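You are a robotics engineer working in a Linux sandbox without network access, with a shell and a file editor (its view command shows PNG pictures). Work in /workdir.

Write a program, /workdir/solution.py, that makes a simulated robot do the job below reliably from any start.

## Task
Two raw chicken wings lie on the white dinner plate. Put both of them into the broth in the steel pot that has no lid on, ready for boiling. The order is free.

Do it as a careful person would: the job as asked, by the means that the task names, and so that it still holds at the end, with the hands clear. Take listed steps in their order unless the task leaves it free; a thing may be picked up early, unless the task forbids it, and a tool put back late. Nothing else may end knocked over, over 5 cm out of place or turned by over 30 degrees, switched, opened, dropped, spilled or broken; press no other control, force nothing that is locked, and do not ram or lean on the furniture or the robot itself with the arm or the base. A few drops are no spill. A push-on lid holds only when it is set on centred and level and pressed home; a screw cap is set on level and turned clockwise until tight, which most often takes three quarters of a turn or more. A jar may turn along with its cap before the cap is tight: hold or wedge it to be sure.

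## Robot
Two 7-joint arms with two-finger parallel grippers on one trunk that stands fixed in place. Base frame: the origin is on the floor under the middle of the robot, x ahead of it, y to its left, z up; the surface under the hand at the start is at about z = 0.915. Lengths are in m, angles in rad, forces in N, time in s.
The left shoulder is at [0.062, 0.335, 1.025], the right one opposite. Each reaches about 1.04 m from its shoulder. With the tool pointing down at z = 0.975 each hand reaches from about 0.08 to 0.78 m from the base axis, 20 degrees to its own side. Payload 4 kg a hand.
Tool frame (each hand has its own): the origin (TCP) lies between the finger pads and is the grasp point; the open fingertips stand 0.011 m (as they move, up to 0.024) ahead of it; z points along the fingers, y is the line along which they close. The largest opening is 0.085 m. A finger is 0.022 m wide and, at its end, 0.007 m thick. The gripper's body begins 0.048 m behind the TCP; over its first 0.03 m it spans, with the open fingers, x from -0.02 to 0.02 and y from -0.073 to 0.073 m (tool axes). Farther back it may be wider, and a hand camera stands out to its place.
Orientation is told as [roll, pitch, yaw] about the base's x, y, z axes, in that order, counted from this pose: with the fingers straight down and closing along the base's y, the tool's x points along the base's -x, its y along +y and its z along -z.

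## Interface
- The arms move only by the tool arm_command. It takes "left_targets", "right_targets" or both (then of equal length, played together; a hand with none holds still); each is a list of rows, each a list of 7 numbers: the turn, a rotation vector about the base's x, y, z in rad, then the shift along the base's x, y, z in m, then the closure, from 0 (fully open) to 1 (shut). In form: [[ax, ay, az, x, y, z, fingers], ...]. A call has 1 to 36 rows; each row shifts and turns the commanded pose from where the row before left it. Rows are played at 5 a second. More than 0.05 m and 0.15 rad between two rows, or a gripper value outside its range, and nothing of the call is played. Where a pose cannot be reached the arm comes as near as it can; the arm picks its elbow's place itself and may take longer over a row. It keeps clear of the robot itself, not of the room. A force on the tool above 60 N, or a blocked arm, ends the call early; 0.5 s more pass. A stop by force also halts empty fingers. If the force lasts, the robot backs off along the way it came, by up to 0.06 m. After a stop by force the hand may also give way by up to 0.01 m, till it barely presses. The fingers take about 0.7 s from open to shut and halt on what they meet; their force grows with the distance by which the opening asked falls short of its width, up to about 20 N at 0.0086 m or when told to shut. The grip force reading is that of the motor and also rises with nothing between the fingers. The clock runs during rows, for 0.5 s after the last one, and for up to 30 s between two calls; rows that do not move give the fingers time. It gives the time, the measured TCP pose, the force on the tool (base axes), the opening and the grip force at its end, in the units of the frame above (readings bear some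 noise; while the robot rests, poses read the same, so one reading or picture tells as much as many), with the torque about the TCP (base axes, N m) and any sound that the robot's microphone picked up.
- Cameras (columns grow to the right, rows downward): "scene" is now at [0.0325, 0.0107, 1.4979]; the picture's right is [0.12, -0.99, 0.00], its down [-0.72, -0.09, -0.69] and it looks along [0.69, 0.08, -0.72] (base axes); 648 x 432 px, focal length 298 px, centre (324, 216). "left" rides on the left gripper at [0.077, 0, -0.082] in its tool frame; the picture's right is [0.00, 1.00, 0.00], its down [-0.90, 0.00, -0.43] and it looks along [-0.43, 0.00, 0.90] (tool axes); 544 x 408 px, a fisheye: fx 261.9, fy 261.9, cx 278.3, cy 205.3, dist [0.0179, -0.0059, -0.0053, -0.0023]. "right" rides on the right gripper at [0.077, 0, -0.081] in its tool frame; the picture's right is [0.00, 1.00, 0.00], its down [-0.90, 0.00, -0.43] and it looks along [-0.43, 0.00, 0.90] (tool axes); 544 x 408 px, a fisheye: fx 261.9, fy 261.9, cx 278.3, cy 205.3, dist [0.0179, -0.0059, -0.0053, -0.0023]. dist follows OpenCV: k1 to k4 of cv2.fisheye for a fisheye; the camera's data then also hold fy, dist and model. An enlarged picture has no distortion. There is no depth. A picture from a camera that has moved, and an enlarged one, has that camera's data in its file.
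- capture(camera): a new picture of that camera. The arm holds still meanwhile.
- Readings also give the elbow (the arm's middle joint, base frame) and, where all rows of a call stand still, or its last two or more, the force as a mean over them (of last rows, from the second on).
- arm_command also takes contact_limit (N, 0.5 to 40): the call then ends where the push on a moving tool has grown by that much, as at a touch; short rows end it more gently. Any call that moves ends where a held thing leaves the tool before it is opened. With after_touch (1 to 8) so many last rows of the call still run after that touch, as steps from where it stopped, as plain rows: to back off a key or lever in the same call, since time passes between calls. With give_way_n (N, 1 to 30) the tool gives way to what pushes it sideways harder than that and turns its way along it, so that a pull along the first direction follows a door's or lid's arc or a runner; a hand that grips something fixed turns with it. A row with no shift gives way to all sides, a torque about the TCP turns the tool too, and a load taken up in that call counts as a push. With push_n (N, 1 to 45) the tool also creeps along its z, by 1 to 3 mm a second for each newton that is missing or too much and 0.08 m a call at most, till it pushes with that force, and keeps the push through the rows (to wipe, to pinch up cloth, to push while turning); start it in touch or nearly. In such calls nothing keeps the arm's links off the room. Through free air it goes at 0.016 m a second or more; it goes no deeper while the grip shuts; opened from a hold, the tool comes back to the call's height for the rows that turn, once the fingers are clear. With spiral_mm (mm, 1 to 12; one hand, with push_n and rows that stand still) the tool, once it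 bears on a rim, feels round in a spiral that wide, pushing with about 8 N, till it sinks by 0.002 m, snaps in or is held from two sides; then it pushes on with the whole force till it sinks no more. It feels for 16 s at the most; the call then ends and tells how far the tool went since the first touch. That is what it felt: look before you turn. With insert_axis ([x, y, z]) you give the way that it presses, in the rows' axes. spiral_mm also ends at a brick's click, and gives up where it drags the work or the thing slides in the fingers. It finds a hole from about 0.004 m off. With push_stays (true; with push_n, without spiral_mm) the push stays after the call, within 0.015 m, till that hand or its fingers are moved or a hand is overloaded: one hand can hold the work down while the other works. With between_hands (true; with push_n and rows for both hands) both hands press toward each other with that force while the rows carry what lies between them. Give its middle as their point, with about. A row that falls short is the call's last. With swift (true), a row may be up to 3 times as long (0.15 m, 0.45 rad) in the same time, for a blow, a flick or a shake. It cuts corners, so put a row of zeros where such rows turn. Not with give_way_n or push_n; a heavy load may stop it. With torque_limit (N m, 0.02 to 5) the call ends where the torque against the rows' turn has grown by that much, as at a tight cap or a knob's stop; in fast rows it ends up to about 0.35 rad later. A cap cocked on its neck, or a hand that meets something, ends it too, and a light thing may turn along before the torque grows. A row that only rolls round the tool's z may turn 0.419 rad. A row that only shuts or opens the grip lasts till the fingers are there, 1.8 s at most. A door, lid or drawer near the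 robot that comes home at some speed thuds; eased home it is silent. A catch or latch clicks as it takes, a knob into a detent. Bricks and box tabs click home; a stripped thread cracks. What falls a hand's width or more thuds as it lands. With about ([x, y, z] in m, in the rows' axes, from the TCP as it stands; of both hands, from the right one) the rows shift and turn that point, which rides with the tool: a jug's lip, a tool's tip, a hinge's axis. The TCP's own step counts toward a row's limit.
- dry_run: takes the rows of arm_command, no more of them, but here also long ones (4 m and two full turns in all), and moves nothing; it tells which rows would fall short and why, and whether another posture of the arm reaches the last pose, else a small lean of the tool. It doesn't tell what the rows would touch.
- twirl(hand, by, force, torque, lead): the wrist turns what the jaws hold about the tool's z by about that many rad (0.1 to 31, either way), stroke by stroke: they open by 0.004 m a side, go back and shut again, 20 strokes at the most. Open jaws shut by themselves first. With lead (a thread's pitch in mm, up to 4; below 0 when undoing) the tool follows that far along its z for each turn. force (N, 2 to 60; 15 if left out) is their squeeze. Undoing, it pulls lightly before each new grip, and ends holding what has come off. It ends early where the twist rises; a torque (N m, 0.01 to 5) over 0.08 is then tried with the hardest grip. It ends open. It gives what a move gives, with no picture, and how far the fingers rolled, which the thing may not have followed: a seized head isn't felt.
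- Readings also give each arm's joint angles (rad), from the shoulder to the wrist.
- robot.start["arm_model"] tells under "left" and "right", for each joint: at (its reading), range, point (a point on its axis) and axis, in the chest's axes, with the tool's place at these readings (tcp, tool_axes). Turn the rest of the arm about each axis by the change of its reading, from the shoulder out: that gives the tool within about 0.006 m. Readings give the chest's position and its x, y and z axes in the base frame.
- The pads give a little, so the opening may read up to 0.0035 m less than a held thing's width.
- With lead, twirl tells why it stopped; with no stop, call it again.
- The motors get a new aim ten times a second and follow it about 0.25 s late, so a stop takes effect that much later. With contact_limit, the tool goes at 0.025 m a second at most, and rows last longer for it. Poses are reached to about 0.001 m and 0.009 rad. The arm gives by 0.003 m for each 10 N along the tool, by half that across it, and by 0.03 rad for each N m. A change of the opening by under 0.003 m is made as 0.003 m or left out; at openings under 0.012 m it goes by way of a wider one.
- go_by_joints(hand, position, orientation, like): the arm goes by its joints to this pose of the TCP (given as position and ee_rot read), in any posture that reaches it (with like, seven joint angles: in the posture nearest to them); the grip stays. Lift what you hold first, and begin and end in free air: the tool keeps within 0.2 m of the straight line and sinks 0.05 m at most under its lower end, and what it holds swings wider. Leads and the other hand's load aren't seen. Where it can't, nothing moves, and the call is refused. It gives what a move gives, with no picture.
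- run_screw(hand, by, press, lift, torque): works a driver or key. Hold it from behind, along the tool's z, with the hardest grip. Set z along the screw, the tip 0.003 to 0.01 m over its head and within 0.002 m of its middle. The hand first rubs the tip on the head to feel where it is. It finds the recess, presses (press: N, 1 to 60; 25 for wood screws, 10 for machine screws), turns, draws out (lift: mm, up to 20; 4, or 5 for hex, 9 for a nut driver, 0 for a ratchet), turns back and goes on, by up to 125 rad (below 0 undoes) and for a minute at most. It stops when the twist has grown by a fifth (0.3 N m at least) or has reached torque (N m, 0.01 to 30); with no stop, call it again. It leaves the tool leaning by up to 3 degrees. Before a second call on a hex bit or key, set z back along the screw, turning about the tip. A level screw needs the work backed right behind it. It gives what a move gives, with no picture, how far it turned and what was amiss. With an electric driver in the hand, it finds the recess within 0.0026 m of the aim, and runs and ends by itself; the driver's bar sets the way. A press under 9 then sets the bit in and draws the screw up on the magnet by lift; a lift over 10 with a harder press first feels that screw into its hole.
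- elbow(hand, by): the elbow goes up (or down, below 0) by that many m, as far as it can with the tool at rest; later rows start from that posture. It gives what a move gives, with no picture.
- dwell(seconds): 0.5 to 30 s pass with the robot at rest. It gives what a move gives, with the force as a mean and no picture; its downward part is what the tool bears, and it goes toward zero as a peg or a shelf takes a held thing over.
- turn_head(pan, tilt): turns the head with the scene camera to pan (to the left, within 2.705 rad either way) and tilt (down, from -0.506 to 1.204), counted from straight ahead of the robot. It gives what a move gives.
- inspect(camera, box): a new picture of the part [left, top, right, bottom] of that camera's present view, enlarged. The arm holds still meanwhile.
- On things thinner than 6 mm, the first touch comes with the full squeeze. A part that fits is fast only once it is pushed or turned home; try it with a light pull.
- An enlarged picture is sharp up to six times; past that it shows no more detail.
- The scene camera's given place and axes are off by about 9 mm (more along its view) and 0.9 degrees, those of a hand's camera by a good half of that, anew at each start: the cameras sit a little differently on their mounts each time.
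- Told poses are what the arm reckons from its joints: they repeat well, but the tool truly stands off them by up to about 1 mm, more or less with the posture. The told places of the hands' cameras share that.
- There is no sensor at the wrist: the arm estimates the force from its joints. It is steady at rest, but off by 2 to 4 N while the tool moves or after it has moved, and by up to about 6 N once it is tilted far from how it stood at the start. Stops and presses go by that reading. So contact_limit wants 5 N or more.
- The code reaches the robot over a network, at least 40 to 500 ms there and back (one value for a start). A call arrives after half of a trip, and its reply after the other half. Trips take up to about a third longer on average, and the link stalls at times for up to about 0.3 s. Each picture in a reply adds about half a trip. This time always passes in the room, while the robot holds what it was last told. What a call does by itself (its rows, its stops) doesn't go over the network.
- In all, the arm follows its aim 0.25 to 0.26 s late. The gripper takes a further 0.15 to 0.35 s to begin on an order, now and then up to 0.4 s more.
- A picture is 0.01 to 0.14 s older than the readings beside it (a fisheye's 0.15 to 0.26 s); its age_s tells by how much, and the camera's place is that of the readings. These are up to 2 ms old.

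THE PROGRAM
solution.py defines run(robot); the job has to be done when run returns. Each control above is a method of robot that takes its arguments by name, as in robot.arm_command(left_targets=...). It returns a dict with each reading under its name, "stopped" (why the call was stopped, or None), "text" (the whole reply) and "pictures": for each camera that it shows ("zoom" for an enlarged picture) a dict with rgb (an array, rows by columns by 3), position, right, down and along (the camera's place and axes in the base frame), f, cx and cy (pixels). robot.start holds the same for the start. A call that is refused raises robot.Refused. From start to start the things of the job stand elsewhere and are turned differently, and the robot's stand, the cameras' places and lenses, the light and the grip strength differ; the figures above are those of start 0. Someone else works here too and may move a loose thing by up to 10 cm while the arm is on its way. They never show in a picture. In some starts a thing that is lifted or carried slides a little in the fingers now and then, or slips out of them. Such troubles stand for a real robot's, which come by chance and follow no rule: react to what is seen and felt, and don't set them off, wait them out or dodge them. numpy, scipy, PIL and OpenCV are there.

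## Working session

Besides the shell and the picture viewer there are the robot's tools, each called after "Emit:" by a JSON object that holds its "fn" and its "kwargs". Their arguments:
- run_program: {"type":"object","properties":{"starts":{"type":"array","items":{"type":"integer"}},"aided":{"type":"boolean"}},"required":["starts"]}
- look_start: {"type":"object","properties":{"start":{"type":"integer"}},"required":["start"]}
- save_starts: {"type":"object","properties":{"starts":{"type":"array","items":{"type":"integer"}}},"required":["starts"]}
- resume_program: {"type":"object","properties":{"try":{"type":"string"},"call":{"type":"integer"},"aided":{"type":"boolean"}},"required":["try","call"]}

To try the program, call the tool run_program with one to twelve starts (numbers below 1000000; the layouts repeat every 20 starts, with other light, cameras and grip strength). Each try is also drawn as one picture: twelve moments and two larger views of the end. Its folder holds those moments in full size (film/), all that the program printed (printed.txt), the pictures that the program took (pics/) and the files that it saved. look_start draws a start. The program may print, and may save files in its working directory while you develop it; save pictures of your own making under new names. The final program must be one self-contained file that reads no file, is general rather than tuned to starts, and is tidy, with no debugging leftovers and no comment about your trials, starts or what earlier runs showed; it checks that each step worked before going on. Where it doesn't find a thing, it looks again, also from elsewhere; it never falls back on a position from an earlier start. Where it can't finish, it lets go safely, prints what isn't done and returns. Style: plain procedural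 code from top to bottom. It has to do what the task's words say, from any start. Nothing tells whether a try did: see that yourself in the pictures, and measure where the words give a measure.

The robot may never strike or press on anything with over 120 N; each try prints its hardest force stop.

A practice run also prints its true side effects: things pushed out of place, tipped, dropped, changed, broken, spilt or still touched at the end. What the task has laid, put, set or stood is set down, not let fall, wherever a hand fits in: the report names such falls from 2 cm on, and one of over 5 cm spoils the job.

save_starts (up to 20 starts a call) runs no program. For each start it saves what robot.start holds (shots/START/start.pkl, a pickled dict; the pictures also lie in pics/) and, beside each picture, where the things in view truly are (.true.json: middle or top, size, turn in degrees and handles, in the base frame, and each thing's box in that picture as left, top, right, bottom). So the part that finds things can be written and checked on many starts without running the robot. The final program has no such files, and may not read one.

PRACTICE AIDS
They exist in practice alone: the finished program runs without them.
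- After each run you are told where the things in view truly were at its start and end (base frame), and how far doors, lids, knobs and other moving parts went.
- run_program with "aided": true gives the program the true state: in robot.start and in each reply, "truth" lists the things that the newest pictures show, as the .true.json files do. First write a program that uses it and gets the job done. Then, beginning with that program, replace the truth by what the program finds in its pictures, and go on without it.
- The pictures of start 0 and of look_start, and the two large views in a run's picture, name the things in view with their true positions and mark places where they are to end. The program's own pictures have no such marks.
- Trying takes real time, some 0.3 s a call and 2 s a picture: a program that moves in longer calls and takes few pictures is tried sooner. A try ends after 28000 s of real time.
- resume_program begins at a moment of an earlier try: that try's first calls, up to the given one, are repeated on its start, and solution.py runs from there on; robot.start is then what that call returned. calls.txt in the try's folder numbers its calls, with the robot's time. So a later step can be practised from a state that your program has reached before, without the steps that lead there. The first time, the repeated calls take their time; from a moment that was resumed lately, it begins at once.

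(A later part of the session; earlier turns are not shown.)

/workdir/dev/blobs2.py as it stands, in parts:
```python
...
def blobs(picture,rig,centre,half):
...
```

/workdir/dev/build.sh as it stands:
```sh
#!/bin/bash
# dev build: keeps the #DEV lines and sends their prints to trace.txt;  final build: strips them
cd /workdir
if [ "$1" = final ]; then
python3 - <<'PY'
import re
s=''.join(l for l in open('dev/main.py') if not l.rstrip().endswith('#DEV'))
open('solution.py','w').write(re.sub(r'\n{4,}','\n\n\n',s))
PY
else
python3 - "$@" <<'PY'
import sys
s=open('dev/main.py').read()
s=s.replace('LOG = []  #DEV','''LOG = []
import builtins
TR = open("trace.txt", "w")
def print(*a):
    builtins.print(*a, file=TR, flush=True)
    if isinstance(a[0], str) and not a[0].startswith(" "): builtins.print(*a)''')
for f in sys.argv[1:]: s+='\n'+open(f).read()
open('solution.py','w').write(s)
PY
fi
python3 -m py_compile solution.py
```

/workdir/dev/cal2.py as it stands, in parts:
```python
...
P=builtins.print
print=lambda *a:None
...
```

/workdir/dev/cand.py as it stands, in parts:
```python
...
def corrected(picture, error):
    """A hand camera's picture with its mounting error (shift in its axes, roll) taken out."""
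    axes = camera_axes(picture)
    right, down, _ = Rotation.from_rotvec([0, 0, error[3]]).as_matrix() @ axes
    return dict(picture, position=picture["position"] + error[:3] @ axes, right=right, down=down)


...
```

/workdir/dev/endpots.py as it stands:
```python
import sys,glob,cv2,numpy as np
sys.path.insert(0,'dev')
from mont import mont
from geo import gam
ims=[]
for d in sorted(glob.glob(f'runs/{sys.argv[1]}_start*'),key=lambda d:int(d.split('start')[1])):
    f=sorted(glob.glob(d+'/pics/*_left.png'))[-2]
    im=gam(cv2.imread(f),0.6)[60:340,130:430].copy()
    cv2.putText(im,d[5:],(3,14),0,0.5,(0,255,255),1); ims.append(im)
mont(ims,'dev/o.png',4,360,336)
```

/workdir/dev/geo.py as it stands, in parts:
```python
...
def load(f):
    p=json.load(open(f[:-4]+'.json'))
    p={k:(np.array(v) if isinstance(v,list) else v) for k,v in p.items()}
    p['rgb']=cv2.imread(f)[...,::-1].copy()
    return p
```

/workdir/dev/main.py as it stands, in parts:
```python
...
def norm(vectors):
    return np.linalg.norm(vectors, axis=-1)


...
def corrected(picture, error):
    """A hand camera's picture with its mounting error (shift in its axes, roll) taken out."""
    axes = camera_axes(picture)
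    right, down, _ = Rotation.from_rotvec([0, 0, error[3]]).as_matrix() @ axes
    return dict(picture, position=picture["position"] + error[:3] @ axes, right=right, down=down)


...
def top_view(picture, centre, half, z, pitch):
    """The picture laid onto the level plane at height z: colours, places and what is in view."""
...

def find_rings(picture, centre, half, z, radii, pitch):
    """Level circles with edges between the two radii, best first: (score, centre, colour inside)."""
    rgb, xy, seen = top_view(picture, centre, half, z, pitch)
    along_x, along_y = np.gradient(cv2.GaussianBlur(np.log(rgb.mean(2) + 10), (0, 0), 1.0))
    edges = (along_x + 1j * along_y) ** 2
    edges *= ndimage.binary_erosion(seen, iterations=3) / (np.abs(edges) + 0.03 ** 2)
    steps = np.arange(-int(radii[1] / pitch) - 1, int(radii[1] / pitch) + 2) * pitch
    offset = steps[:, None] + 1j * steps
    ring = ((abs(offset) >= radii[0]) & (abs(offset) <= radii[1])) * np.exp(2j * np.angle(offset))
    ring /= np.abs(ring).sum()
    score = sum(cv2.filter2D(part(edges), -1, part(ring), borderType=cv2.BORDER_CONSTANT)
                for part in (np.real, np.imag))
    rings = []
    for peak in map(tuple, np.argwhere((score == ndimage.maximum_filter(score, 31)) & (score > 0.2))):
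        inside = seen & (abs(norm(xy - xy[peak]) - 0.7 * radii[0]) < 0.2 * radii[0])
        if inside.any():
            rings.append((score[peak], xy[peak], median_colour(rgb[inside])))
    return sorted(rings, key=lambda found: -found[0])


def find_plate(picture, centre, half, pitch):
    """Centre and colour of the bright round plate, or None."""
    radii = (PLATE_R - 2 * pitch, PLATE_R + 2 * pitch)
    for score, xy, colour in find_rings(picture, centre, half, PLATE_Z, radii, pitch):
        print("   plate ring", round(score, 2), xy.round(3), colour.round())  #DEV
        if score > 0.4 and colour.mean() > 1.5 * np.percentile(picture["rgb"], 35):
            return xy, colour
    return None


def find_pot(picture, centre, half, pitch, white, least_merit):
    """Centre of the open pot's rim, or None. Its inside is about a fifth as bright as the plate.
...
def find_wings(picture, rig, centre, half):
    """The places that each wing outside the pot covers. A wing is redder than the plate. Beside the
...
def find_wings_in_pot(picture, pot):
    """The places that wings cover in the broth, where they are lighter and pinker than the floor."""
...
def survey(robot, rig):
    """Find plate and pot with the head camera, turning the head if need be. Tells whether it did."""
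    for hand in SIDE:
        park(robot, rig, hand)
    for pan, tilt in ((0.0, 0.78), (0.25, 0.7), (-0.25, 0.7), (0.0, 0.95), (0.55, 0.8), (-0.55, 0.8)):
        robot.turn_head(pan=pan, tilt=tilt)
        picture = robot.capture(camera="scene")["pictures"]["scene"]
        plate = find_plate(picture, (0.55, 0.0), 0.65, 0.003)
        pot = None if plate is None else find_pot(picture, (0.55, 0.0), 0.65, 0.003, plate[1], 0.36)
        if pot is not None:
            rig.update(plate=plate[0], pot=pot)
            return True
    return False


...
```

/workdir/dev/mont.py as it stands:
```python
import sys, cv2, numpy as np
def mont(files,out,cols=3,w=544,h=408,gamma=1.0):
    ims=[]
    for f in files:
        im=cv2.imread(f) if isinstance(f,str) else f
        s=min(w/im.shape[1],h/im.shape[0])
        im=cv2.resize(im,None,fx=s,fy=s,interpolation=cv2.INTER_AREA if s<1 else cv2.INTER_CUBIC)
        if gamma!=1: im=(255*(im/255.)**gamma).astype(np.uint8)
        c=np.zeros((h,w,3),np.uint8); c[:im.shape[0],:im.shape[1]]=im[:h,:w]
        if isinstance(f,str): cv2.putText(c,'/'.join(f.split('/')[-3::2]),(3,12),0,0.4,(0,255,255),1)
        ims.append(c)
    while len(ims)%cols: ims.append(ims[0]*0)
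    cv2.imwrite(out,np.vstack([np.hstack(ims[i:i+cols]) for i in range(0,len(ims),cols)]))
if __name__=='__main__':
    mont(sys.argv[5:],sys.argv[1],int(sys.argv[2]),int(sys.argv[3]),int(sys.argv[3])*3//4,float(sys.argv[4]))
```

```bash
cd /workdir; cat > dev/margins2.py <<'EOF'
import sys,glob,json,numpy as np,cv2,pickle,os,io,contextlib,re
sys.path.insert(0,'dev')
import main as M
from main import norm
from geo import load
from multiprocessing import Pool
R2={d:res for d,res in pickle.load(open('dev/rings2.pkl','rb'))}
def one(d):
    fs=[f for f in sorted(glob.glob(d+'/pics/*.png')) if '000_' not in f]
    buf=io.StringIO()
    with contextlib.redirect_stdout(io.StringIO()):
        p=load(fs[0]); pl=M.find_plate(p,(0.55,0.0),0.65,0.003); pot=M.find_pot(p,(0.55,0),0.65,0.003,pl[1],0.36)
        plate,white=M.find_plate(load(fs[1]),pl[0],0.3,0.002)
    rig=dict(plate=plate,white=white,pot=pot+R2[d][1][2][0][1])
    plates=[];blobs=[];pots=[]
    for f in fs[1:]:
        if 'scene' in f: continue
        q=load(f); z=q['position'][2]
        if norm(q['position'][:2]-plate)<0.16 and z>1.13:
            r=M.find_rings(q,plate,0.3,M.PLATE_Z,(M.PLATE_R-0.004,M.PLATE_R+0.004),0.002)
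            r=[(s,norm(xy-plate),c.mean()/np.percentile(q['rgb'],35)) for s,xy,c in r]
            t=[x for x in r if x[1]<0.02][:1] or [(0,0,0)]
            plates.append((f[5:],round(z,2),t[0][0],t[0][2],max([x[0] for x in r if x[1]>0.02 and x[2]>1.5],default=0)))
            if z>1.2:
                b=io.StringIO()
                with contextlib.redirect_stdout(b): w=M.find_wings(q,rig,plate,0.2)
                blobs.append((f[5:],b.getvalue()))
        elif norm(q['position'][:2]-rig['pot'])<0.12 and z>1.28:
            b=io.StringIO()
            with contextlib.redirect_stdout(b):
                c=M.find_pot(q,rig['pot'],0.3,0.0015,1.1*white,0.23)
                n=M.find_wings_in_pot(q,c)[1] if c is not None else None
            pots.append((f[5:],n,b.getvalue()))
    return d,plates,blobs,pots
if __name__=='__main__':
    ds=[d for d in R2 if d[5:8] in ('010','023','041') and '303' not in d]
    with Pool(2) as P: r=P.map(one,ds)
    pickle.dump(r,open('dev/margins2.pkl','wb'))
    pl=sum((x[1] for x in r),[])
    for nm,sel in (('high',[p for p in pl if p[1]>1.2]),('low',[p for p in pl if p[1]<=1.2])):
        A=np.array([p[2:] for p in sel],float); print(nm,len(A),'score',np.percentile(A[:,0],[0,5,50]).round(2),'bright',np.percentile(A[:,1],[0,5,50]).round(2),'false',A[:,2].max().round(2))
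    for x in r:
        print(x[0][5:].ljust(13),'plate:',[ [ (int(m[0]),)+eval(m[1])[:2] .__class__(eval(m[1]))[0:0].__class__(()) if 0 else (int(m[0]),m[1]) for m in re.findall(r'\] (\d+) True True True (\[.*\])',b)] for f,b in x[2]][:1],'pot:',[(n,[int(a) for a in re.findall(r'\), (\d+)\)',b.split('in pot')[-1])]) for f,n,b in x[3]][0::1])
EOF
time python3 dev/margins2.py 2>&1 | cut -c1-260
```

```text
high 141 score [0.42 0.46 0.86] bright [4.69 4.84 5.51] false 0.27
low 99 score [0.   0.39 0.69] bright [0.   4.25 5.23] false 0.36
010_start27   plate: [[(46, '[-0.16, 0.22, 0.17]'), (43, '[-0.19, 0.21, 0.16]')]] pot: [(0, []), (1, [35]), (1, [38]), (0, []), (2, [28, 38])]
010_start28   plate: [[(48, '[-0.1, 0.22, 0.15]'), (44, '[-0.06, 0.18, 0.11]')]] pot: [(0, []), (0, []), (1, [30]), (1, [43]), (0, []), (2, [80])]
010_start29   plate: [[(44, '[-0.15, 0.23, 0.17]'), (41, '[-0.15, 0.2, 0.14]')]] pot: [(0, []), (1, [40]), (1, [41]), (2, [35, 14]), (2, [38, 40])]
010_start30   plate: [[(42, '[-0.18, 0.24, 0.18]'), (41, '[-0.17, 0.2, 0.13]')]] pot: [(0, []), (1, [28]), (1, [37]), (0, []), (2, [29, 37])]
010_start31   plate: [[(46, '[-0.16, 0.24, 0.17]'), (44, '[-0.14, 0.2, 0.13]')]] pot: [(0, []), (1, [47]), (1, [41]), (1, [13]), (2, [30, 38])]
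010_start32   plate: [[(48, '[-0.12, 0.23, 0.17]'), (46, '[-0.11, 0.2, 0.16]')]] pot: [(0, []), (1, [33]), (1, [42]), (1, [14]), (2, [32, 42])]
010_start33   plate: [[(44, '[-0.18, 0.23, 0.17]'), (41, '[-0.17, 0.19, 0.14]')]] pot: [(0, []), (1, [30]), (1, [37]), (0, []), (2, [26, 37])]
010_start34   plate: [[(45, '[-0.15, 0.22, 0.13]'), (43, '[-0.22, 0.22, 0.14]')]] pot: [(0, []), (0, []), (2, [22, 49]), (1, [46]), (2, [56, 18]), (2, [40, 40])]
010_start35   plate: [[(45, '[-0.15, 0.22, 0.18]'), (43, '[-0.14, 0.19, 0.14]')]] pot: [(0, []), (2, [12, 31]), (1, [27]), (1, [16]), (2, [27, 39])]
010_start36   plate: [[(48, '[-0.1, 0.21, 0.14]'), (45, '[-0.13, 0.18, 0.12]')]] pot: [(0, []), (1, [30]), (1, [43]), (0, []), (2, [39, 41])]
010_start37   plate: [[(50, '[-0.1, 0.21, 0.14]'), (47, '[-0.19, 0.21, 0.15]')]] pot: [(0, []), (0, []), (1, [27]), (1, [43]), (1, [32]), (2, [44, 34])]
010_start38   plate: [[(43, '[-0.13, 0.22, 0.16]'), (41, '[-0.12, 0.19, 0.13]')]] pot: [(0, []), (1, [30]), (1, [37]), (1, [13]), (2, [41, 27])]
023_start200  plate: [[(45, '[-0.12, 0.22, 0.15]'), (44, '[-0.15, 0.2, 0.14]')]] pot: [(0, []), (1, [41]), (1, [33]), (0, []), (2, [23, 39])]
023_start201  plate: [[(46, '[-0.17, 0.23, 0.15]'), (43, '[-0.15, 0.19, 0.1]')]] pot: [(0, []), (3, [18, 14, 19]), (1, [42]), (2, [32, 29]), (2, [40, 42])]
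023_start202  plate: [[(44, '[-0.11, 0.21, 0.15]'), (42, '[-0.13, 0.18, 0.13]')]] pot: [(0, []), (1, [28]), (1, [40]), (0, []), (2, [38, 38])]
023_start203  plate: [[(46, '[-0.12, 0.22, 0.19]'), (44, '[-0.12, 0.19, 0.18]')]] pot: [(0, []), (1, [26]), (1, [23]), (1, [40]), (0, []), (2, [36, 40])]
023_start204  plate: [[(43, '[-0.16, 0.23, 0.19]'), (42, '[-0.12, 0.18, 0.14]')]] pot: [(0, []), (1, [18]), (1, [24]), (0, []), (2, [38, 23])]
023_start205  plate: [[(44, '[-0.14, 0.22, 0.17]'), (43, '[-0.19, 0.21, 0.16]')]] pot: [(0, []), (0, []), (1, [33]), (1, [41]), (1, [12]), (2, [31, 38])]
023_start206  plate: [[(45, '[-0.12, 0.23, 0.15]'), (42, '[-0.07, 0.19, 0.11]')]] pot: [(0, []), (1, [38]), (1, [36]), (0, []), (2, [35, 37])]
023_start207  plate: [[(43, '[-0.16, 0.23, 0.19]'), (40, '[-0.13, 0.19, 0.15]')]] pot: [(0, []), (1, [32]), (1, [40]), (0, []), (2, [40, 38])]
023_start208  plate: [[(49, '[-0.17, 0.22, 0.17]'), (46, '[-0.18, 0.21, 0.15]')]] pot: [(0, []), (1, [28]), (1, [45]), (3, [21, 17, 14]), (2, [33, 43])]
023_start209  plate: [[(43, '[-0.1, 0.21, 0.16]'), (42, '[-0.17, 0.2, 0.16]')]] pot: [(0, []), (1, [44]), (1, [39]), (1, [13]), (2, [36, 37])]
023_start210  plate: [[(43, '[-0.18, 0.23, 0.18]'), (42, '[-0.15, 0.19, 0.13]')]] pot: [(0, []), (1, [27]), (1, [41]), (1, [14]), (2, [39, 41])]
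023_start211  plate: [[(45, '[-0.16, 0.22, 0.19]'), (42, '[-0.17, 0.2, 0.16]')]] pot: [(0, []), (1, [38]), (1, [29]), (0, []), (2, [26, 38])]
041_start300  plate: [[(46, '[-0.09, 0.23, 0.18]'), (44, '[-0.11, 0.2, 0.16]')]] pot: [(0, []), (0, []), (1, [40]), (1, [29]), (0, []), (2, [39, 23])]
041_start301  plate: [[(45, '[-0.17, 0.23, 0.18]'), (42, '[-0.15, 0.19, 0.15]')]] pot: [(0, []), (1, [29]), (1, [36]), (0, []), (2, [27, 38])]
041_start302  plate: [[(48, '[-0.14, 0.22, 0.15]'), (47, '[-0.19, 0.21, 0.16]')]] pot: [(0, []), (1, [33]), (1, [36]), (0, []), (2, [38, 26])]
041_start304  plate: [[(43, '[-0.18, 0.23, 0.16]'), (40, '[-0.16, 0.2, 0.11]')]] pot: [(0, []), (2, [35, 42]), (1, [41]), (2, [69]), (2, [30, 39])]
041_start305  plate: [[(47, '[-0.16, 0.23, 0.18]'), (44, '[-0.16, 0.2, 0.14]')]] pot: [(0, []), (0, []), (1, [33]), (1, [38]), (0, []), (2, [27, 40])]
041_start306  plate: [[(45, '[-0.11, 0.22, 0.15]'), (43, '[-0.14, 0.21, 0.16]')]] pot: [(0, []), (1, [45]), (1, [38]), (0, []), (2, [39, 27])]
041_start307  plate: [[(46, '[-0.15, 0.22, 0.18]'), (42, '[-0.12, 0.19, 0.14]')]] pot: [(0, []), (0, []), (1, [25]), (1, [38]), (1, [16]), (2, [30, 40])]
041_start308  plate: [[(45, '[-0.17, 0.24, 0.15]'), (43, '[-0.22, 0.23, 0.13]')]] pot: [(0, []), (3, [12, 64]), (1, [39]), (2, [47, 13]), (2, [39, 29])]
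041_start309  plate: [[(47, '[-0.09, 0.22, 0.16]'), (45, '[-0.16, 0.21, 0.17]')]] pot: [(0, []), (1, [38]), (1, [42]), (2, [15, 14]), (2, [40, 40])]
041_start310  plate: [[(46, '[-0.15, 0.22, 0.18]'), (42, '[-0.12, 0.18, 0.14]')]] pot: [(0, []), (0, []), (1, [29]), (0, []), (2, [40, 27])]
041_start311  plate: [[(44, '[-0.15, 0.22, 0.16]'), (42, '[-0.13, 0.19, 0.13]')]] pot: [(0, []), (1, [18]), (1, [36]), (0, []), (2, [27, 38])]
real	0m38.029s
user	1m3.557s
sys	0m3.158s
```

```bash
cd /workdir; python3 - <<'EOF'
import pickle,numpy as np,sys
sys.path.insert(0,'dev')
from mont import mont
r=pickle.load(open('dev/margins2.pkl','rb'))
pl=sum((x[1] for x in r),[])
hi=sorted([p for p in pl if p[1]>1.2],key=lambda p:p[2]); lo=sorted([p for p in pl if p[1]<=1.2],key=lambda p:p[2])
f=lambda p:(p[0],float(p[1]),*[round(float(v),2) for v in p[2:]])
[print(f(p)) for p in hi[:42:3]]; print(); [print(f(p)) for p in lo[:10]]; print(); [print(f(p)) for p in sorted(pl,key=lambda p:-p[4])[:4]]
mont(['runs/'+p[0] for p in hi[:2]+lo[:1]+lo[4:6]+sorted(pl,key=lambda p:-p[4])[:1]],'dev/o.png',3,480,360,0.7)
EOF
```

```text
('010_start37/pics/008_left.png', 1.23, 0.42, 5.0, 0.23)
('010_start37/pics/017_left.png', 1.23, 0.43, 4.72, 0.0)
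('010_start36/pics/077_left.png', 1.23, 0.46, 5.23, 0.21)
('023_start208/pics/046_left.png', 1.23, 0.48, 4.79, 0.0)
('023_start208/pics/009_left.png', 1.23, 0.5, 4.73, 0.21)
('010_start28/pics/075_left.png', 1.23, 0.55, 4.97, 0.25)
('041_start304/pics/079_left.png', 1.23, 0.65, 6.0, 0.22)
('010_start32/pics/009_left.png', 1.23, 0.67, 5.89, 0.21)
('010_start30/pics/008_left.png', 1.23, 0.68, 5.59, 0.0)
('023_start207/pics/047_left.png', 1.23, 0.7, 6.17, 0.23)
('023_start207/pics/009_left.png', 1.23, 0.72, 6.22, 0.26)
('010_start32/pics/078_left.png', 1.23, 0.72, 6.1, 0.0)
('041_start302/pics/043_left.png', 1.23, 0.74, 4.92, 0.0)
('023_start209/pics/077_left.png', 1.23, 0.77, 5.94, 0.0)

('023_start208/pics/012_left.png', 1.13, 0.0, 0.0, 0.36)
('010_start36/pics/011_left.png', 1.13, 0.34, 4.25, 0.21)
('010_start37/pics/010_left.png', 1.13, 0.34, 4.44, 0.0)
('010_start37/pics/048_left.png', 1.15, 0.37, 4.8, 0.0)
('010_start37/pics/020_left.png', 1.15, 0.38, 4.03, 0.0)
('010_start28/pics/012_left.png', 1.13, 0.39, 4.13, 0.23)
('010_start36/pics/047_left.png', 1.15, 0.4, 4.96, 0.23)
('023_start208/pics/020_left.png', 1.15, 0.41, 4.25, 0.21)
('010_start28/pics/046_left.png', 1.15, 0.42, 4.43, 0.24)
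('041_start304/pics/012_left.png', 1.13, 0.42, 5.65, 0.27)

('023_start208/pics/012_left.png', 1.13, 0.0, 0.0, 0.36)
('010_start35/pics/012_left.png', 1.13, 0.76, 5.03, 0.34)
('041_start310/pics/012_left.png', 1.13, 0.77, 5.19, 0.32)
('041_start307/pics/012_left.png', 1.13, 0.77, 5.1, 0.32)
```

View /workdir/dev/o.png

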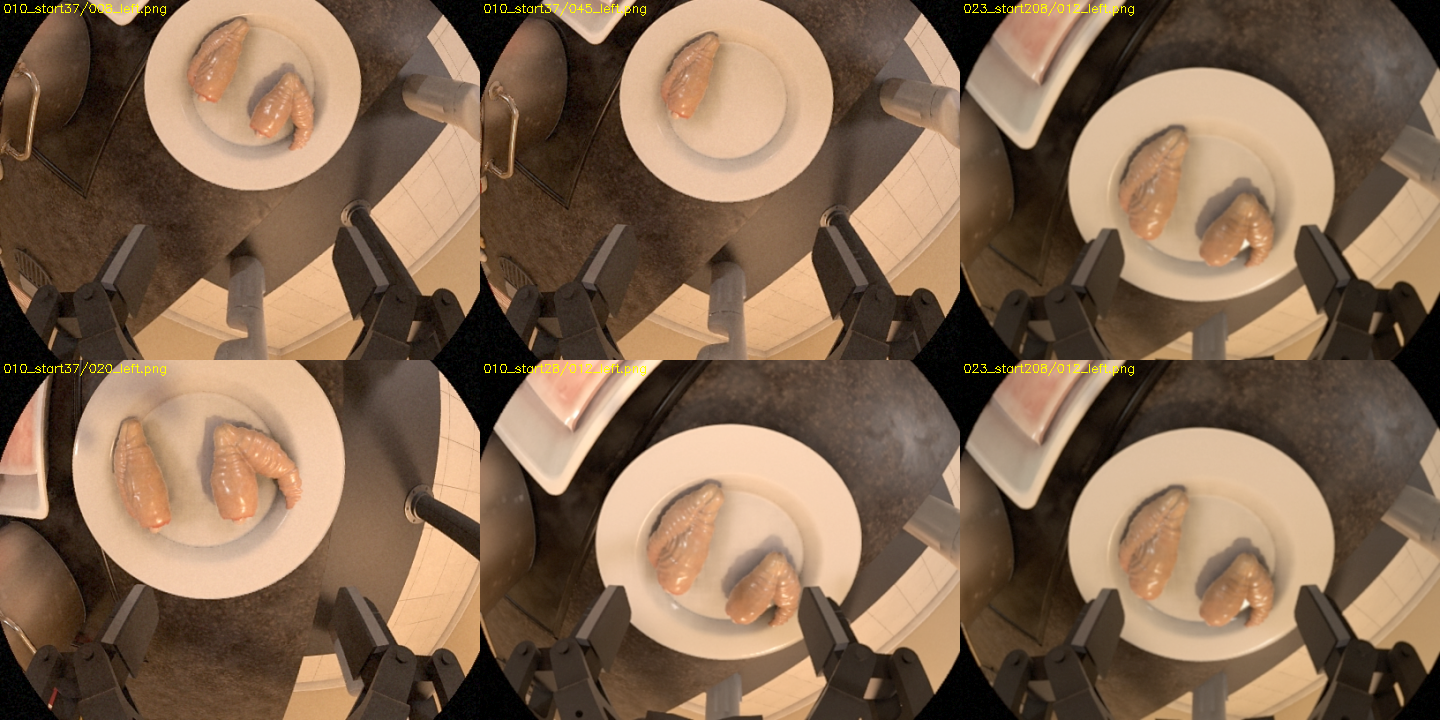

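```bash
cd /workdir; python3 - <<'EOF'
s=open('dev/main.py').read()
old=s[s.index('def find_rings('):s.index('    rings = []\n    for peak')]
new='''def find_rings(picture, centre, half, z, radii, pitch):
    """Level circles with edges between the two radii, best first: (score, centre, colour inside).
    They may show a little larger or smaller, since the camera's place is not known exactly."""
    rgb, xy, seen = top_view(picture, centre, half, z, pitch)
    along_x, along_y = np.gradient(cv2.GaussianBlur(np.log(rgb.mean(2) + 10), (0, 0), 1.0))
    edges = (along_x + 1j * along_y) ** 2
    edges *= ndimage.binary_erosion(seen, iterations=3) / (np.abs(edges) + 0.03 ** 2)
    steps = np.arange(-round(1.1 * radii[1] / pitch), round(1.1 * radii[1] / pitch) + 1) * pitch
    offset = steps[:, None] + 1j * steps
    score = np.zeros(seen.shape)
    for scale in (0.92, 0.96, 1.0, 1.04, 1.08):
        ring = ((abs(offset) >= scale * radii[0]) & (abs(offset) <= scale * radii[1])) * np.exp(2j * np.angle(offset))
        ring /= np.abs(ring).sum()
        score = np.maximum(score, sum(cv2.filter2D(part(edges), -1, part(ring), borderType=cv2.BORDER_CONSTANT)
                                      for part in (np.real, np.imag)))
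'''
s=s.replace(old,new)
open('dev/main.py','w').write(s)
EOF
cp dev/cand.py dev/cand0.py; dev/build.sh final; cp solution.py dev/cand.py
cat > dev/margins3.py <<'EOF'
import sys,glob,json,numpy as np,cv2,pickle,os,time
sys.path.insert(0,'dev')
import cand as N, cand0 as O
from cand import norm,Rotation
from geo import load
from multiprocessing import Pool
cv2.setNumThreads(1)
def shake(p,rng,k):
    R=Rotation.from_rotvec(rng.normal(0,np.radians(0.9)*k,3))
    q=dict(p,position=p['position']+rng.normal(0,0.009*k,3)+p['along']*rng.normal(0,0.012*k))
    for a in ('right','down','along'): q[a]=R.apply(p[a])
    return q
def one(d):
    fs=[f for f in sorted(glob.glob(d+'/pics/*.png')) if '000_' not in f]
    p,h=load(fs[0]),load(fs[1]); rng=np.random.default_rng(abs(hash(d))%1000)
    pl0=O.find_plate(p,(0.55,0),0.65,0.003); pot0=O.find_pot(p,(0.55,0),0.65,0.003,pl0[1],0.36)
    rows=[]
    for k in (0,1,1,1):
        q=shake(p,rng,k); g=shake(h,rng,0.6*k); row=[]
        for M in (O,N):
            pl=M.find_plate(q,(0.55,0),0.65,0.003)
            r=M.find_rings(q,(0.55,0),0.65,M.POT_RIM_Z,(M.POT_INNER_R,M.POT_OUTER_R+0.001),0.003)
            mer=[(s-3*max(c.mean()/pl0[1].mean()-0.28,0),norm(xy-pot0)) for s,xy,c in r]
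            hr=M.find_rings(g,pl0[0],0.3,M.PLATE_Z,(M.PLATE_R-0.004,M.PLATE_R+0.004),0.002)
            row+=[pl is not None and norm(pl[0]-pl0[0])<0.1,max([m for m,e in mer if e<0.13],default=0),max([m for m,e in mer if e>=0.13],default=0),
                  max([s for s,xy,c in hr if norm(xy-pl0[0])<0.08],default=0),max([s for s,xy,c in hr if norm(xy-pl0[0])>=0.08],default=0)]
        rows.append(row)
    return np.array(rows,float)
if __name__=='__main__':
    d={f.split('/')[1].split('start')[-1]:os.path.dirname(os.path.dirname(f)) for f in sorted(glob.glob('runs/0[0-24]*/pics/00[45]_scene.png'))}
    with Pool(2) as P: A=np.array(P.map(one,list(d.values())))
    for name,B in (('as is',A[:,0]),('shaken',A[:,1:].reshape(-1,10))):
        for v,C in (('old',B[:,:5]),('new',B[:,5:])):
            print(name,v,len(C),'head plate ok',C[:,0].sum(),'pot',np.percentile(C[:,1],[0,2,10,50]).round(2),'false',np.percentile(C[:,2],[50,98,100]).round(2),'beaten',(C[:,2]>C[:,1]).sum(),'| hand plate',np.percentile(C[:,3],[0,2,10,50]).round(2),'false',C[:,4].max().round(2))
EOF
time python3 dev/margins3.py
```

```text
as is old 62 head plate ok 62.0 pot [0.46 0.48 0.51 0.61] false [0.27 0.31 0.32] beaten 0 | hand plate [0.42 0.46 0.59 0.83] false 0.27
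as is new 62 head plate ok 62.0 pot [0.57 0.59 0.61 0.66] false [0.32 0.37 0.38] beaten 0 | hand plate [0.59 0.64 0.73 0.86] false 0.27
shaken old 186 head plate ok 186.0 pot [0.29 0.35 0.45 0.57] false [0.28 0.35 0.4 ] beaten 0 | hand plate [0.3  0.36 0.44 0.75] false 0.28
shaken new 186 head plate ok 186.0 pot [0.5  0.53 0.58 0.64] false [0.32 0.43 0.49] beaten 0 | hand plate [0.48 0.63 0.74 0.86] false 0.32
real	2m25.089s
user	4m33.092s
sys	0m4.839s
```

```bash
cd /workdir; cat > dev/margins4.py <<'EOF'
import sys,glob,json,numpy as np,cv2,pickle,os,time
sys.path.insert(0,'dev')
import cand as N, cand0 as O
from cand import norm
from geo import load
from multiprocessing import Pool
cv2.setNumThreads(1)
def one(f):
    L=pickle.load(open(f,'rb')); out=[]
    for pic,rig,pose in L[:24]:
        if rig['white'] is None or not rig['camera_error'].any(): continue
        q=N.corrected(pic,rig['camera_error'])
        if norm(pose[:2]-rig['pot'])<0.1 and pose[2]>1.13:
            kind='hover' if pose[2]>1.18 else 'low'
            R=(N.POT_INNER_R,N.POT_OUTER_R+0.001); row=[]; cs=[]
            for M in (O,N):
                r=M.find_rings(q,rig['pot'],0.3,M.POT_RIM_Z,R,0.0015)
                mer=[(s-3*max(c.mean()/rig['white'].mean()/1.1-0.28,0),norm(xy-rig['pot']),xy) for s,xy,c in r]
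                t=[m for m in mer if m[1]<0.05][:1] or [(0,0,np.full(2,np.nan))]
                row+=[t[0][0],max([m[0] for m in mer if m[1]>=0.05],default=0),t[0][1]]; cs.append(t[0][2])
            out.append((kind,f,*row,norm(cs[0]-cs[1])))
        elif norm(pose[:2]-rig['plate'])<0.12 and pose[2]>1.04:
            row=[];cs=[]
            for M in (O,N):
                r=M.find_rings(q,rig['plate'],0.3,M.PLATE_Z,(M.PLATE_R-0.004,M.PLATE_R+0.004),0.002)
                r=[x for x in r if x[2].mean()>1.5*np.percentile(q['rgb'],35)]
                t=[(s,norm(xy-rig['plate']),xy) for s,xy,c in r if norm(xy-rig['plate'])<0.05][:1] or [(0,0,np.full(2,np.nan))]
                row+=[t[0][0],max([s for s,xy,c in r if norm(xy-rig['plate'])>=0.05],default=0),t[0][1]]; cs.append(t[0][2])
            out.append(('plate',f,*row,norm(cs[0]-cs[1])))
    return out
if __name__=='__main__':
    fs=[f for f in sorted(glob.glob('runs/*/log.pkl')) if f[5:8] in ('010','020','021','039','040')]
    with Pool(2) as P: r=sum(P.map(one,fs),[])
    pickle.dump(r,open('dev/margins4.pkl','wb'))
    for kind in ('hover','low','plate'):
        A=np.array([x[2:] for x in r if x[0]==kind],float)
        for v,C in (('old',A[:,:3]),('new',A[:,3:6])):
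            print(kind,v,len(C),'true',np.percentile(C[:,0],[0,2,10,50]).round(2),'false',np.percentile(C[:,1],[50,98,100]).round(2),'beaten',(C[:,1]>C[:,0]).sum(),'off mm',(np.percentile(C[:,2],[50,90,100])*1000).round(1))
        print('   centre change mm',(np.nanpercentile(A[:,6],[50,90,98,100])*1000).round(1))
EOF
time python3 dev/margins4.py
```

```text
multiprocessing.pool.RemoteTraceback: 
"""
Traceback (most recent call last):
  File "/workdir/dev/margins4.py", line 11, in one
    if rig['white'] is None or not rig['camera_error'].any(): continue
       ~~~^^^^^^^^^
KeyError: 'white'
"""

The above exception was the direct cause of the following exception:

Traceback (most recent call last):
  File "/workdir/dev/margins4.py", line 33, in <module>
    with Pool(2) as P: r=sum(P.map(one,fs),[])
                             ~~~~~^^^^^^^^
KeyError: 'white'

real	0m57.854s
user	1m35.630s
sys	0m6.348s
```

```bash
cd /workdir; sed -i "s/if rig\['white'\] is None or not rig\['camera_error'\].any(): continue/if rig.get('white') is None or not np.any(rig.get('camera_error',0)): continue/" dev/margins4.py; time python3 dev/margins4.py
```

```text
hover old 235 true [0.   0.   0.34 0.48] false [0.   0.5  0.57] beaten 19 off mm [ 2.1 15.6 43.5]
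hover new 235 true [0.   0.   0.42 0.52] false [0.   0.56 0.66] beaten 20 off mm [ 4.7 13.7 33.5]
   centre change mm [ 4.2  5.4  6.4 11.7]
low old 63 true [0.   0.   0.3  0.38] false [0.   0.22 0.22] beaten 1 off mm [2.1 4.2 4.7]
low new 63 true [0.   0.21 0.31 0.41] false [0.   0.23 0.23] beaten 0 off mm [ 4.7  8.  10.9]
   centre change mm [ 4.5  6.2 10.6 12.1]
plate old 324 true [0.   0.   0.66 0.83] false [0.21 0.83 0.92] beaten 14 off mm [ 2.   4.5 47.5]
plate new 324 true [0.   0.   0.69 0.84] false [0.23 0.83 0.92] beaten 14 off mm [ 2.   4.5 47.1]
   centre change mm [ 0.   0.   5.9 12.8]
real	1m4.717s
user	1m53.942s
sys	0m7.931s
```

```bash
cd /workdir; python3 - <<'EOF'
s=open('dev/main.py').read()
s=s.replace('''    They may show a little larger or smaller, since the camera's place is not known exactly."""''','''    To a camera that is not calibrated they may show a little larger or smaller."""''')
s=s.replace('''for scale in (0.92, 0.96, 1.0, 1.04, 1.08):''','''for scale in (1.0,) if picture.get("calibrated") else (0.92, 0.96, 1.0, 1.04, 1.08):''')
s=s.replace('''    return dict(picture, position=picture["position"] + error[:3] @ axes, right=right, down=down)''','''    return dict(picture, position=picture["position"] + error[:3] @ axes, right=right, down=down,
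                calibrated=error.any())''')
s=s.replace('plate[1], 0.36)','plate[1], 0.44)')
s=s.replace('''if score > 0.4 and colour.mean() > 1.5 * np.percentile''','''if score > 0.4 and colour.mean() > 2 * np.percentile''')
open('dev/main.py','w').write(s)
EOF
dev/build.sh final; cp solution.py dev/cand.py; diff dev/final_v2.py solution.py; awk 'length>120' solution.py
python3 - <<'EOF'
import sys,pickle,glob,numpy as np
sys.path.insert(0,'dev')
import cand as N, final_v2 as O
from geo import load
# plate brightness margin in every logged plate view, incl. disturbed tries
v=[]
for f in [f for f in sorted(glob.glob('runs/*/log.pkl')) if f[5:8] in ('020','039','040')]:
    for pic,rig,pose in pickle.load(open(f,'rb')):
        if rig.get('white') is None or N.norm(pose[:2]-rig['plate'])>0.2: continue
        q=N.corrected(pic,rig['camera_error']); r=O.find_plate(q,rig['plate'],0.3,0.002)
        if r: v.append((round(r[1].mean()/np.percentile(q['rgb'],35),2),round(pose[2],2)))
print(len(v),sorted(v)[:12])
EOF
```

```text
221c221,222
<     return dict(picture, position=picture["position"] + error[:3] @ axes, right=right, down=down)
---
>     return dict(picture, position=picture["position"] + error[:3] @ axes, right=right, down=down,
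>                 calibrated=error.any())
274c275,276
<     """Level circles with edges between the two radii, best first: (score, centre, colour inside)."""
---
>     """Level circles with edges between the two radii, best first: (score, centre, colour inside).
>     To a camera that is not calibrated they may show a little larger or smaller."""
279c281
<     steps = np.arange(-int(radii[1] / pitch) - 1, int(radii[1] / pitch) + 2) * pitch
---
>     steps = np.arange(-round(1.1 * radii[1] / pitch), round(1.1 * radii[1] / pitch) + 1) * pitch
281,284c283,288
<     ring = ((abs(offset) >= radii[0]) & (abs(offset) <= radii[1])) * np.exp(2j * np.angle(offset))
<     ring /= np.abs(ring).sum()
<     score = sum(cv2.filter2D(part(edges), -1, part(ring), borderType=cv2.BORDER_CONSTANT)
<                 for part in (np.real, np.imag))
---
>     score = np.zeros(seen.shape)
>     for scale in (1.0,) if picture.get("calibrated") else (0.92, 0.96, 1.0, 1.04, 1.08):
>         ring = ((abs(offset) >= scale * radii[0]) & (abs(offset) <= scale * radii[1])) * np.exp(2j * np.angle(offset))
>         ring /= np.abs(ring).sum()
>         score = np.maximum(score, sum(cv2.filter2D(part(edges), -1, part(ring), borderType=cv2.BORDER_CONSTANT)
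>                                       for part in (np.real, np.imag)))
297c301
<         if score > 0.4 and colour.mean() > 1.5 * np.percentile(picture["rgb"], 35):
---
>         if score > 0.4 and colour.mean() > 2 * np.percentile(picture["rgb"], 35):
302,307c306,311
< def find_pot(picture, centre, half, pitch, white):
<     """Centre of the open pot's rim, or None. It is dark inside, where a lid would be light."""
<     for score, xy, colour in find_rings(picture, centre, half, POT_RIM_Z, (POT_INNER_R, POT_OUTER_R + 0.001), pitch):
<         if score > 0.28 and colour.mean() < 0.45 * white.mean():
<             return xy
<     return None
---
> def find_pot(picture, centre, half, pitch, white, least_merit):
>     """Centre of the open pot's rim, or None. Its inside is about a fifth as bright as the plate.
>     A pot under a glass lid is over twice as light, which counts against that ring."""
>     rings = find_rings(picture, centre, half, POT_RIM_Z, (POT_INNER_R, POT_OUTER_R + 0.001), pitch)
>     merits = [score - 3 * max(colour.mean() / white.mean() - 0.28, 0) for score, _, colour in rings]
>     return rings[np.argmax(merits)][1] if max(merits, default=0) > least_merit else None
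594c598
<         pot = None if plate is None else find_pot(picture, (0.55, 0.0), 0.65, 0.003, plate[1])
---
>         pot = None if plate is None else find_pot(picture, (0.55, 0.0), 0.65, 0.003, plate[1], 0.44)
640c644
<         pot = find_pot(picture, rig["pot"], 0.3, 0.0015, (2 if loaded else 1.3) * rig["white"])
---
>         pot = find_pot(picture, rig["pot"], 0.3, 0.0015, (2.5 if loaded else 1.1) * rig["white"], 0.23)
794c798
<         pot = find_pot(hand_picture(robot, rig), rig["pot"], 0.3, 0.0015, 2 * rig["white"])
---
>         pot = find_pot(hand_picture(robot, rig), rig["pot"], 0.3, 0.0015, 2.5 * rig["white"], 0.28)
548 [(np.float64(3.22), np.float64(1.01)), (np.float64(3.54), np.float64(1.01)), (np.float64(3.58), np.float64(1.01)), (np.float64(3.58), np.float64(1.01)), (np.float64(3.59), np.float64(1.01)), (np.float64(3.61), np.float64(1.01)), (np.float64(3.65), np.float64(1.01)), (np.float64(3.65), np.float64(1.01)), (np.float64(3.69), np.float64(1.01)), (np.float64(3.75), np.float64(1.01)), (np.float64(3.75), np.float64(1.01)), (np.float64(3.77), np.float64(1.02))]
```

Emit:
{"fn": "run_program", "kwargs": {"starts": [303,305,37]}}

```text
start 303: the program ran to its end; ended at 122 s after 62 calls; force stops 0; side effects: none; picture: runs/045_start303/film.png
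truly, at the start (base frame, m): chicken wing middle [0.414, -0.02, 0.938]; stock pot middle [0.68, 0.133, 1.003], turned -90.0 degrees; chicken wing middle [0.317, -0.022, 0.936]; foam meat tray middle [0.623, -0.181, 0.938], turned -97.0 degrees; soaked meat pad middle [0.622, -0.183, 0.922], its own corners [[0.566, -0.041, 0.921], [0.529, -0.297, 0.921], [0.669, -0.32, 0.928], [0.708, -0.068, 0.925]], 100% lying open; dinner plate middle [0.36, -0.02, 0.927], turned -90.0 degrees; tongs middle [0.656, -0.545, 0.93], turned 0.0 degrees; salt canister lid middle [0.789, 0.427, 1.06], turned -28.0 degrees; top pantry drawers pan drawer middle [0.447, -0.08, 0.782], slid to 0.0 (shut 0.0, open 0.475)
truly, at the end (base frame, m): stock pot middle [0.68, 0.133, 1.003], turned -90.0 degrees; salt canister lid middle [0.789, 0.427, 1.06], turned -28.0 degrees; dinner plate middle [0.36, -0.02, 0.927], turned -90.0 degrees; tongs middle [0.656, -0.545, 0.93], turned 0.0 degrees
truly, parts that move: top pantry drawers pan drawer slides from 0 (shut) to 475 (open) mm: 0 at the start, 0 to 0 on the way, 0 at the end; left rear knob turns from 180 (shut) to 0 (open) degrees: 180 at the start, 180 to 180 on the way, 180 at the end; left front knob turns from 180 (shut) to 0 (open) degrees: 180 at the start, 180 to 180 on the way, 180 at the end; timer start button slides from 0 (shut) to 4 (open) mm: -0 at the start, -0 to -0 on the way, -0 at the end; middle pantry drawers pan drawer slides from 0 (shut) to 475 (open) mm: 0 at the start, 0 to 0 on the way, 0 at the end
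Both wings lie in the broth.

start 305: the program ran to its end; ended at 119 s after 64 calls; force stops 0; side effects: none; picture: runs/045_start305/film.png
truly, at the start (base frame, m): chicken wing middle [0.414, -0.07, 0.938]; stock pot middle [0.68, 0.083, 1.003], turned -90.0 degrees; chicken wing middle [0.317, -0.072, 0.936]; dinner plate middle [0.36, -0.07, 0.927], turned -90.0 degrees; salt canister lid middle [0.789, 0.377, 1.06], turned -28.0 degrees; red salt canister middle [0.789, 0.377, 0.989], turned -28.0 degrees
truly, at the end (base frame, m): stock pot middle [0.68, 0.083, 1.003], turned -90.0 degrees; salt canister lid middle [0.789, 0.377, 1.06], turned -28.0 degrees; foam meat tray middle [0.623, -0.231, 0.938], turned -97.0 degrees; soaked meat pad middle [0.622, -0.233, 0.922], its own corners [[0.566, -0.091, 0.921], [0.529, -0.347, 0.921], [0.669, -0.37, 0.928], [0.708, -0.118, 0.925]], 100% lying open; dinner plate middle [0.36, -0.07, 0.927], turned -90.0 degrees
truly, parts that move: top pantry drawers pan drawer slides from 0 (shut) to 475 (open) mm: 0 at the start, 0 to 0 on the way, 0 at the end; left rear knob turns from 180 (shut) to 0 (open) degrees: 180 at the start, 180 to 180 on the way, 180 at the end; left front knob turns from 180 (shut) to 0 (open) degrees: 180 at the start, 180 to 180 on the way, 180 at the end; timer start button slides from 0 (shut) to 4 (open) mm: -0 at the start, -0 to -0 on the way, -0 at the end; middle pantry drawers pan drawer slides from 0 (shut) to 475 (open) mm: 0 at the start, 0 to 0 on the way, 0 at the end
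Both wings lie in the broth.

start 37: the program ran to its end; ended at 116 s after 65 calls; force stops 0; side effects: none; picture: runs/045_start37/film.png
truly, at the start (base frame, m): chicken wing middle [0.414, -0.07, 0.938]; stock pot middle [0.68, 0.083, 1.003], turned -90.0 degrees; chicken wing middle [0.317, -0.072, 0.936]; dinner plate middle [0.36, -0.07, 0.927], turned -90.0 degrees; foam meat tray middle [0.623, -0.231, 0.938], turned -97.0 degrees; soaked meat pad middle [0.622, -0.233, 0.922], its own corners [[0.566, -0.091, 0.921], [0.529, -0.347, 0.921], [0.669, -0.37, 0.928], [0.708, -0.118, 0.925]], 100% lying open; top pantry drawers pan drawer middle [0.447, -0.13, 0.782], slid to 0.0 (shut 0.0, open 0.475); salt canister lid middle [0.789, 0.377, 1.06], turned -28.0 degrees; tongs middle [0.656, -0.595, 0.93], turned 0.0 degrees; red salt canister middle [0.789, 0.377, 0.989], turned -28.0 degrees
truly, at the end (base frame, m): stock pot middle [0.68, 0.083, 1.003], turned -90.0 degrees; salt canister lid middle [0.789, 0.377, 1.06], turned -28.0 degrees; foam meat tray middle [0.623, -0.231, 0.938], turned -97.0 degrees; soaked meat pad middle [0.622, -0.233, 0.922], its own corners [[0.566, -0.091, 0.921], [0.529, -0.347, 0.921], [0.669, -0.37, 0.928], [0.708, -0.118, 0.925]], 100% lying open; dinner plate middle [0.36, -0.07, 0.927], turned -90.0 degrees
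truly, parts that move: top pantry drawers pan drawer slides from 0 (shut) to 475 (open) mm: 0 at the start, 0 to 0 on the way, 0 at the end; left rear knob turns from 180 (shut) to 0 (open) degrees: 180 at the start, 180 to 180 on the way, 180 at the end; left front knob turns from 180 (shut) to 0 (open) degrees: 180 at the start, 180 to 180 on the way, 180 at the end; middle pantry drawers pan drawer slides from 0 (shut) to 475 (open) mm: 0 at the start, 0 to 0 on the way, 0 at the end; timer start button slides from 0 (shut) to 4 (open) mm: -0 at the start, -0 to -0 on the way, -0 at the end
Both wings lie in the broth.
```

```bash
cd /workdir; cp solution.py dev/final_v3.py; md5sum solution.py; python3 dev/endpots.py 045
```

```text
e403ee1e99027e12a3da516f48428004  solution.py
```

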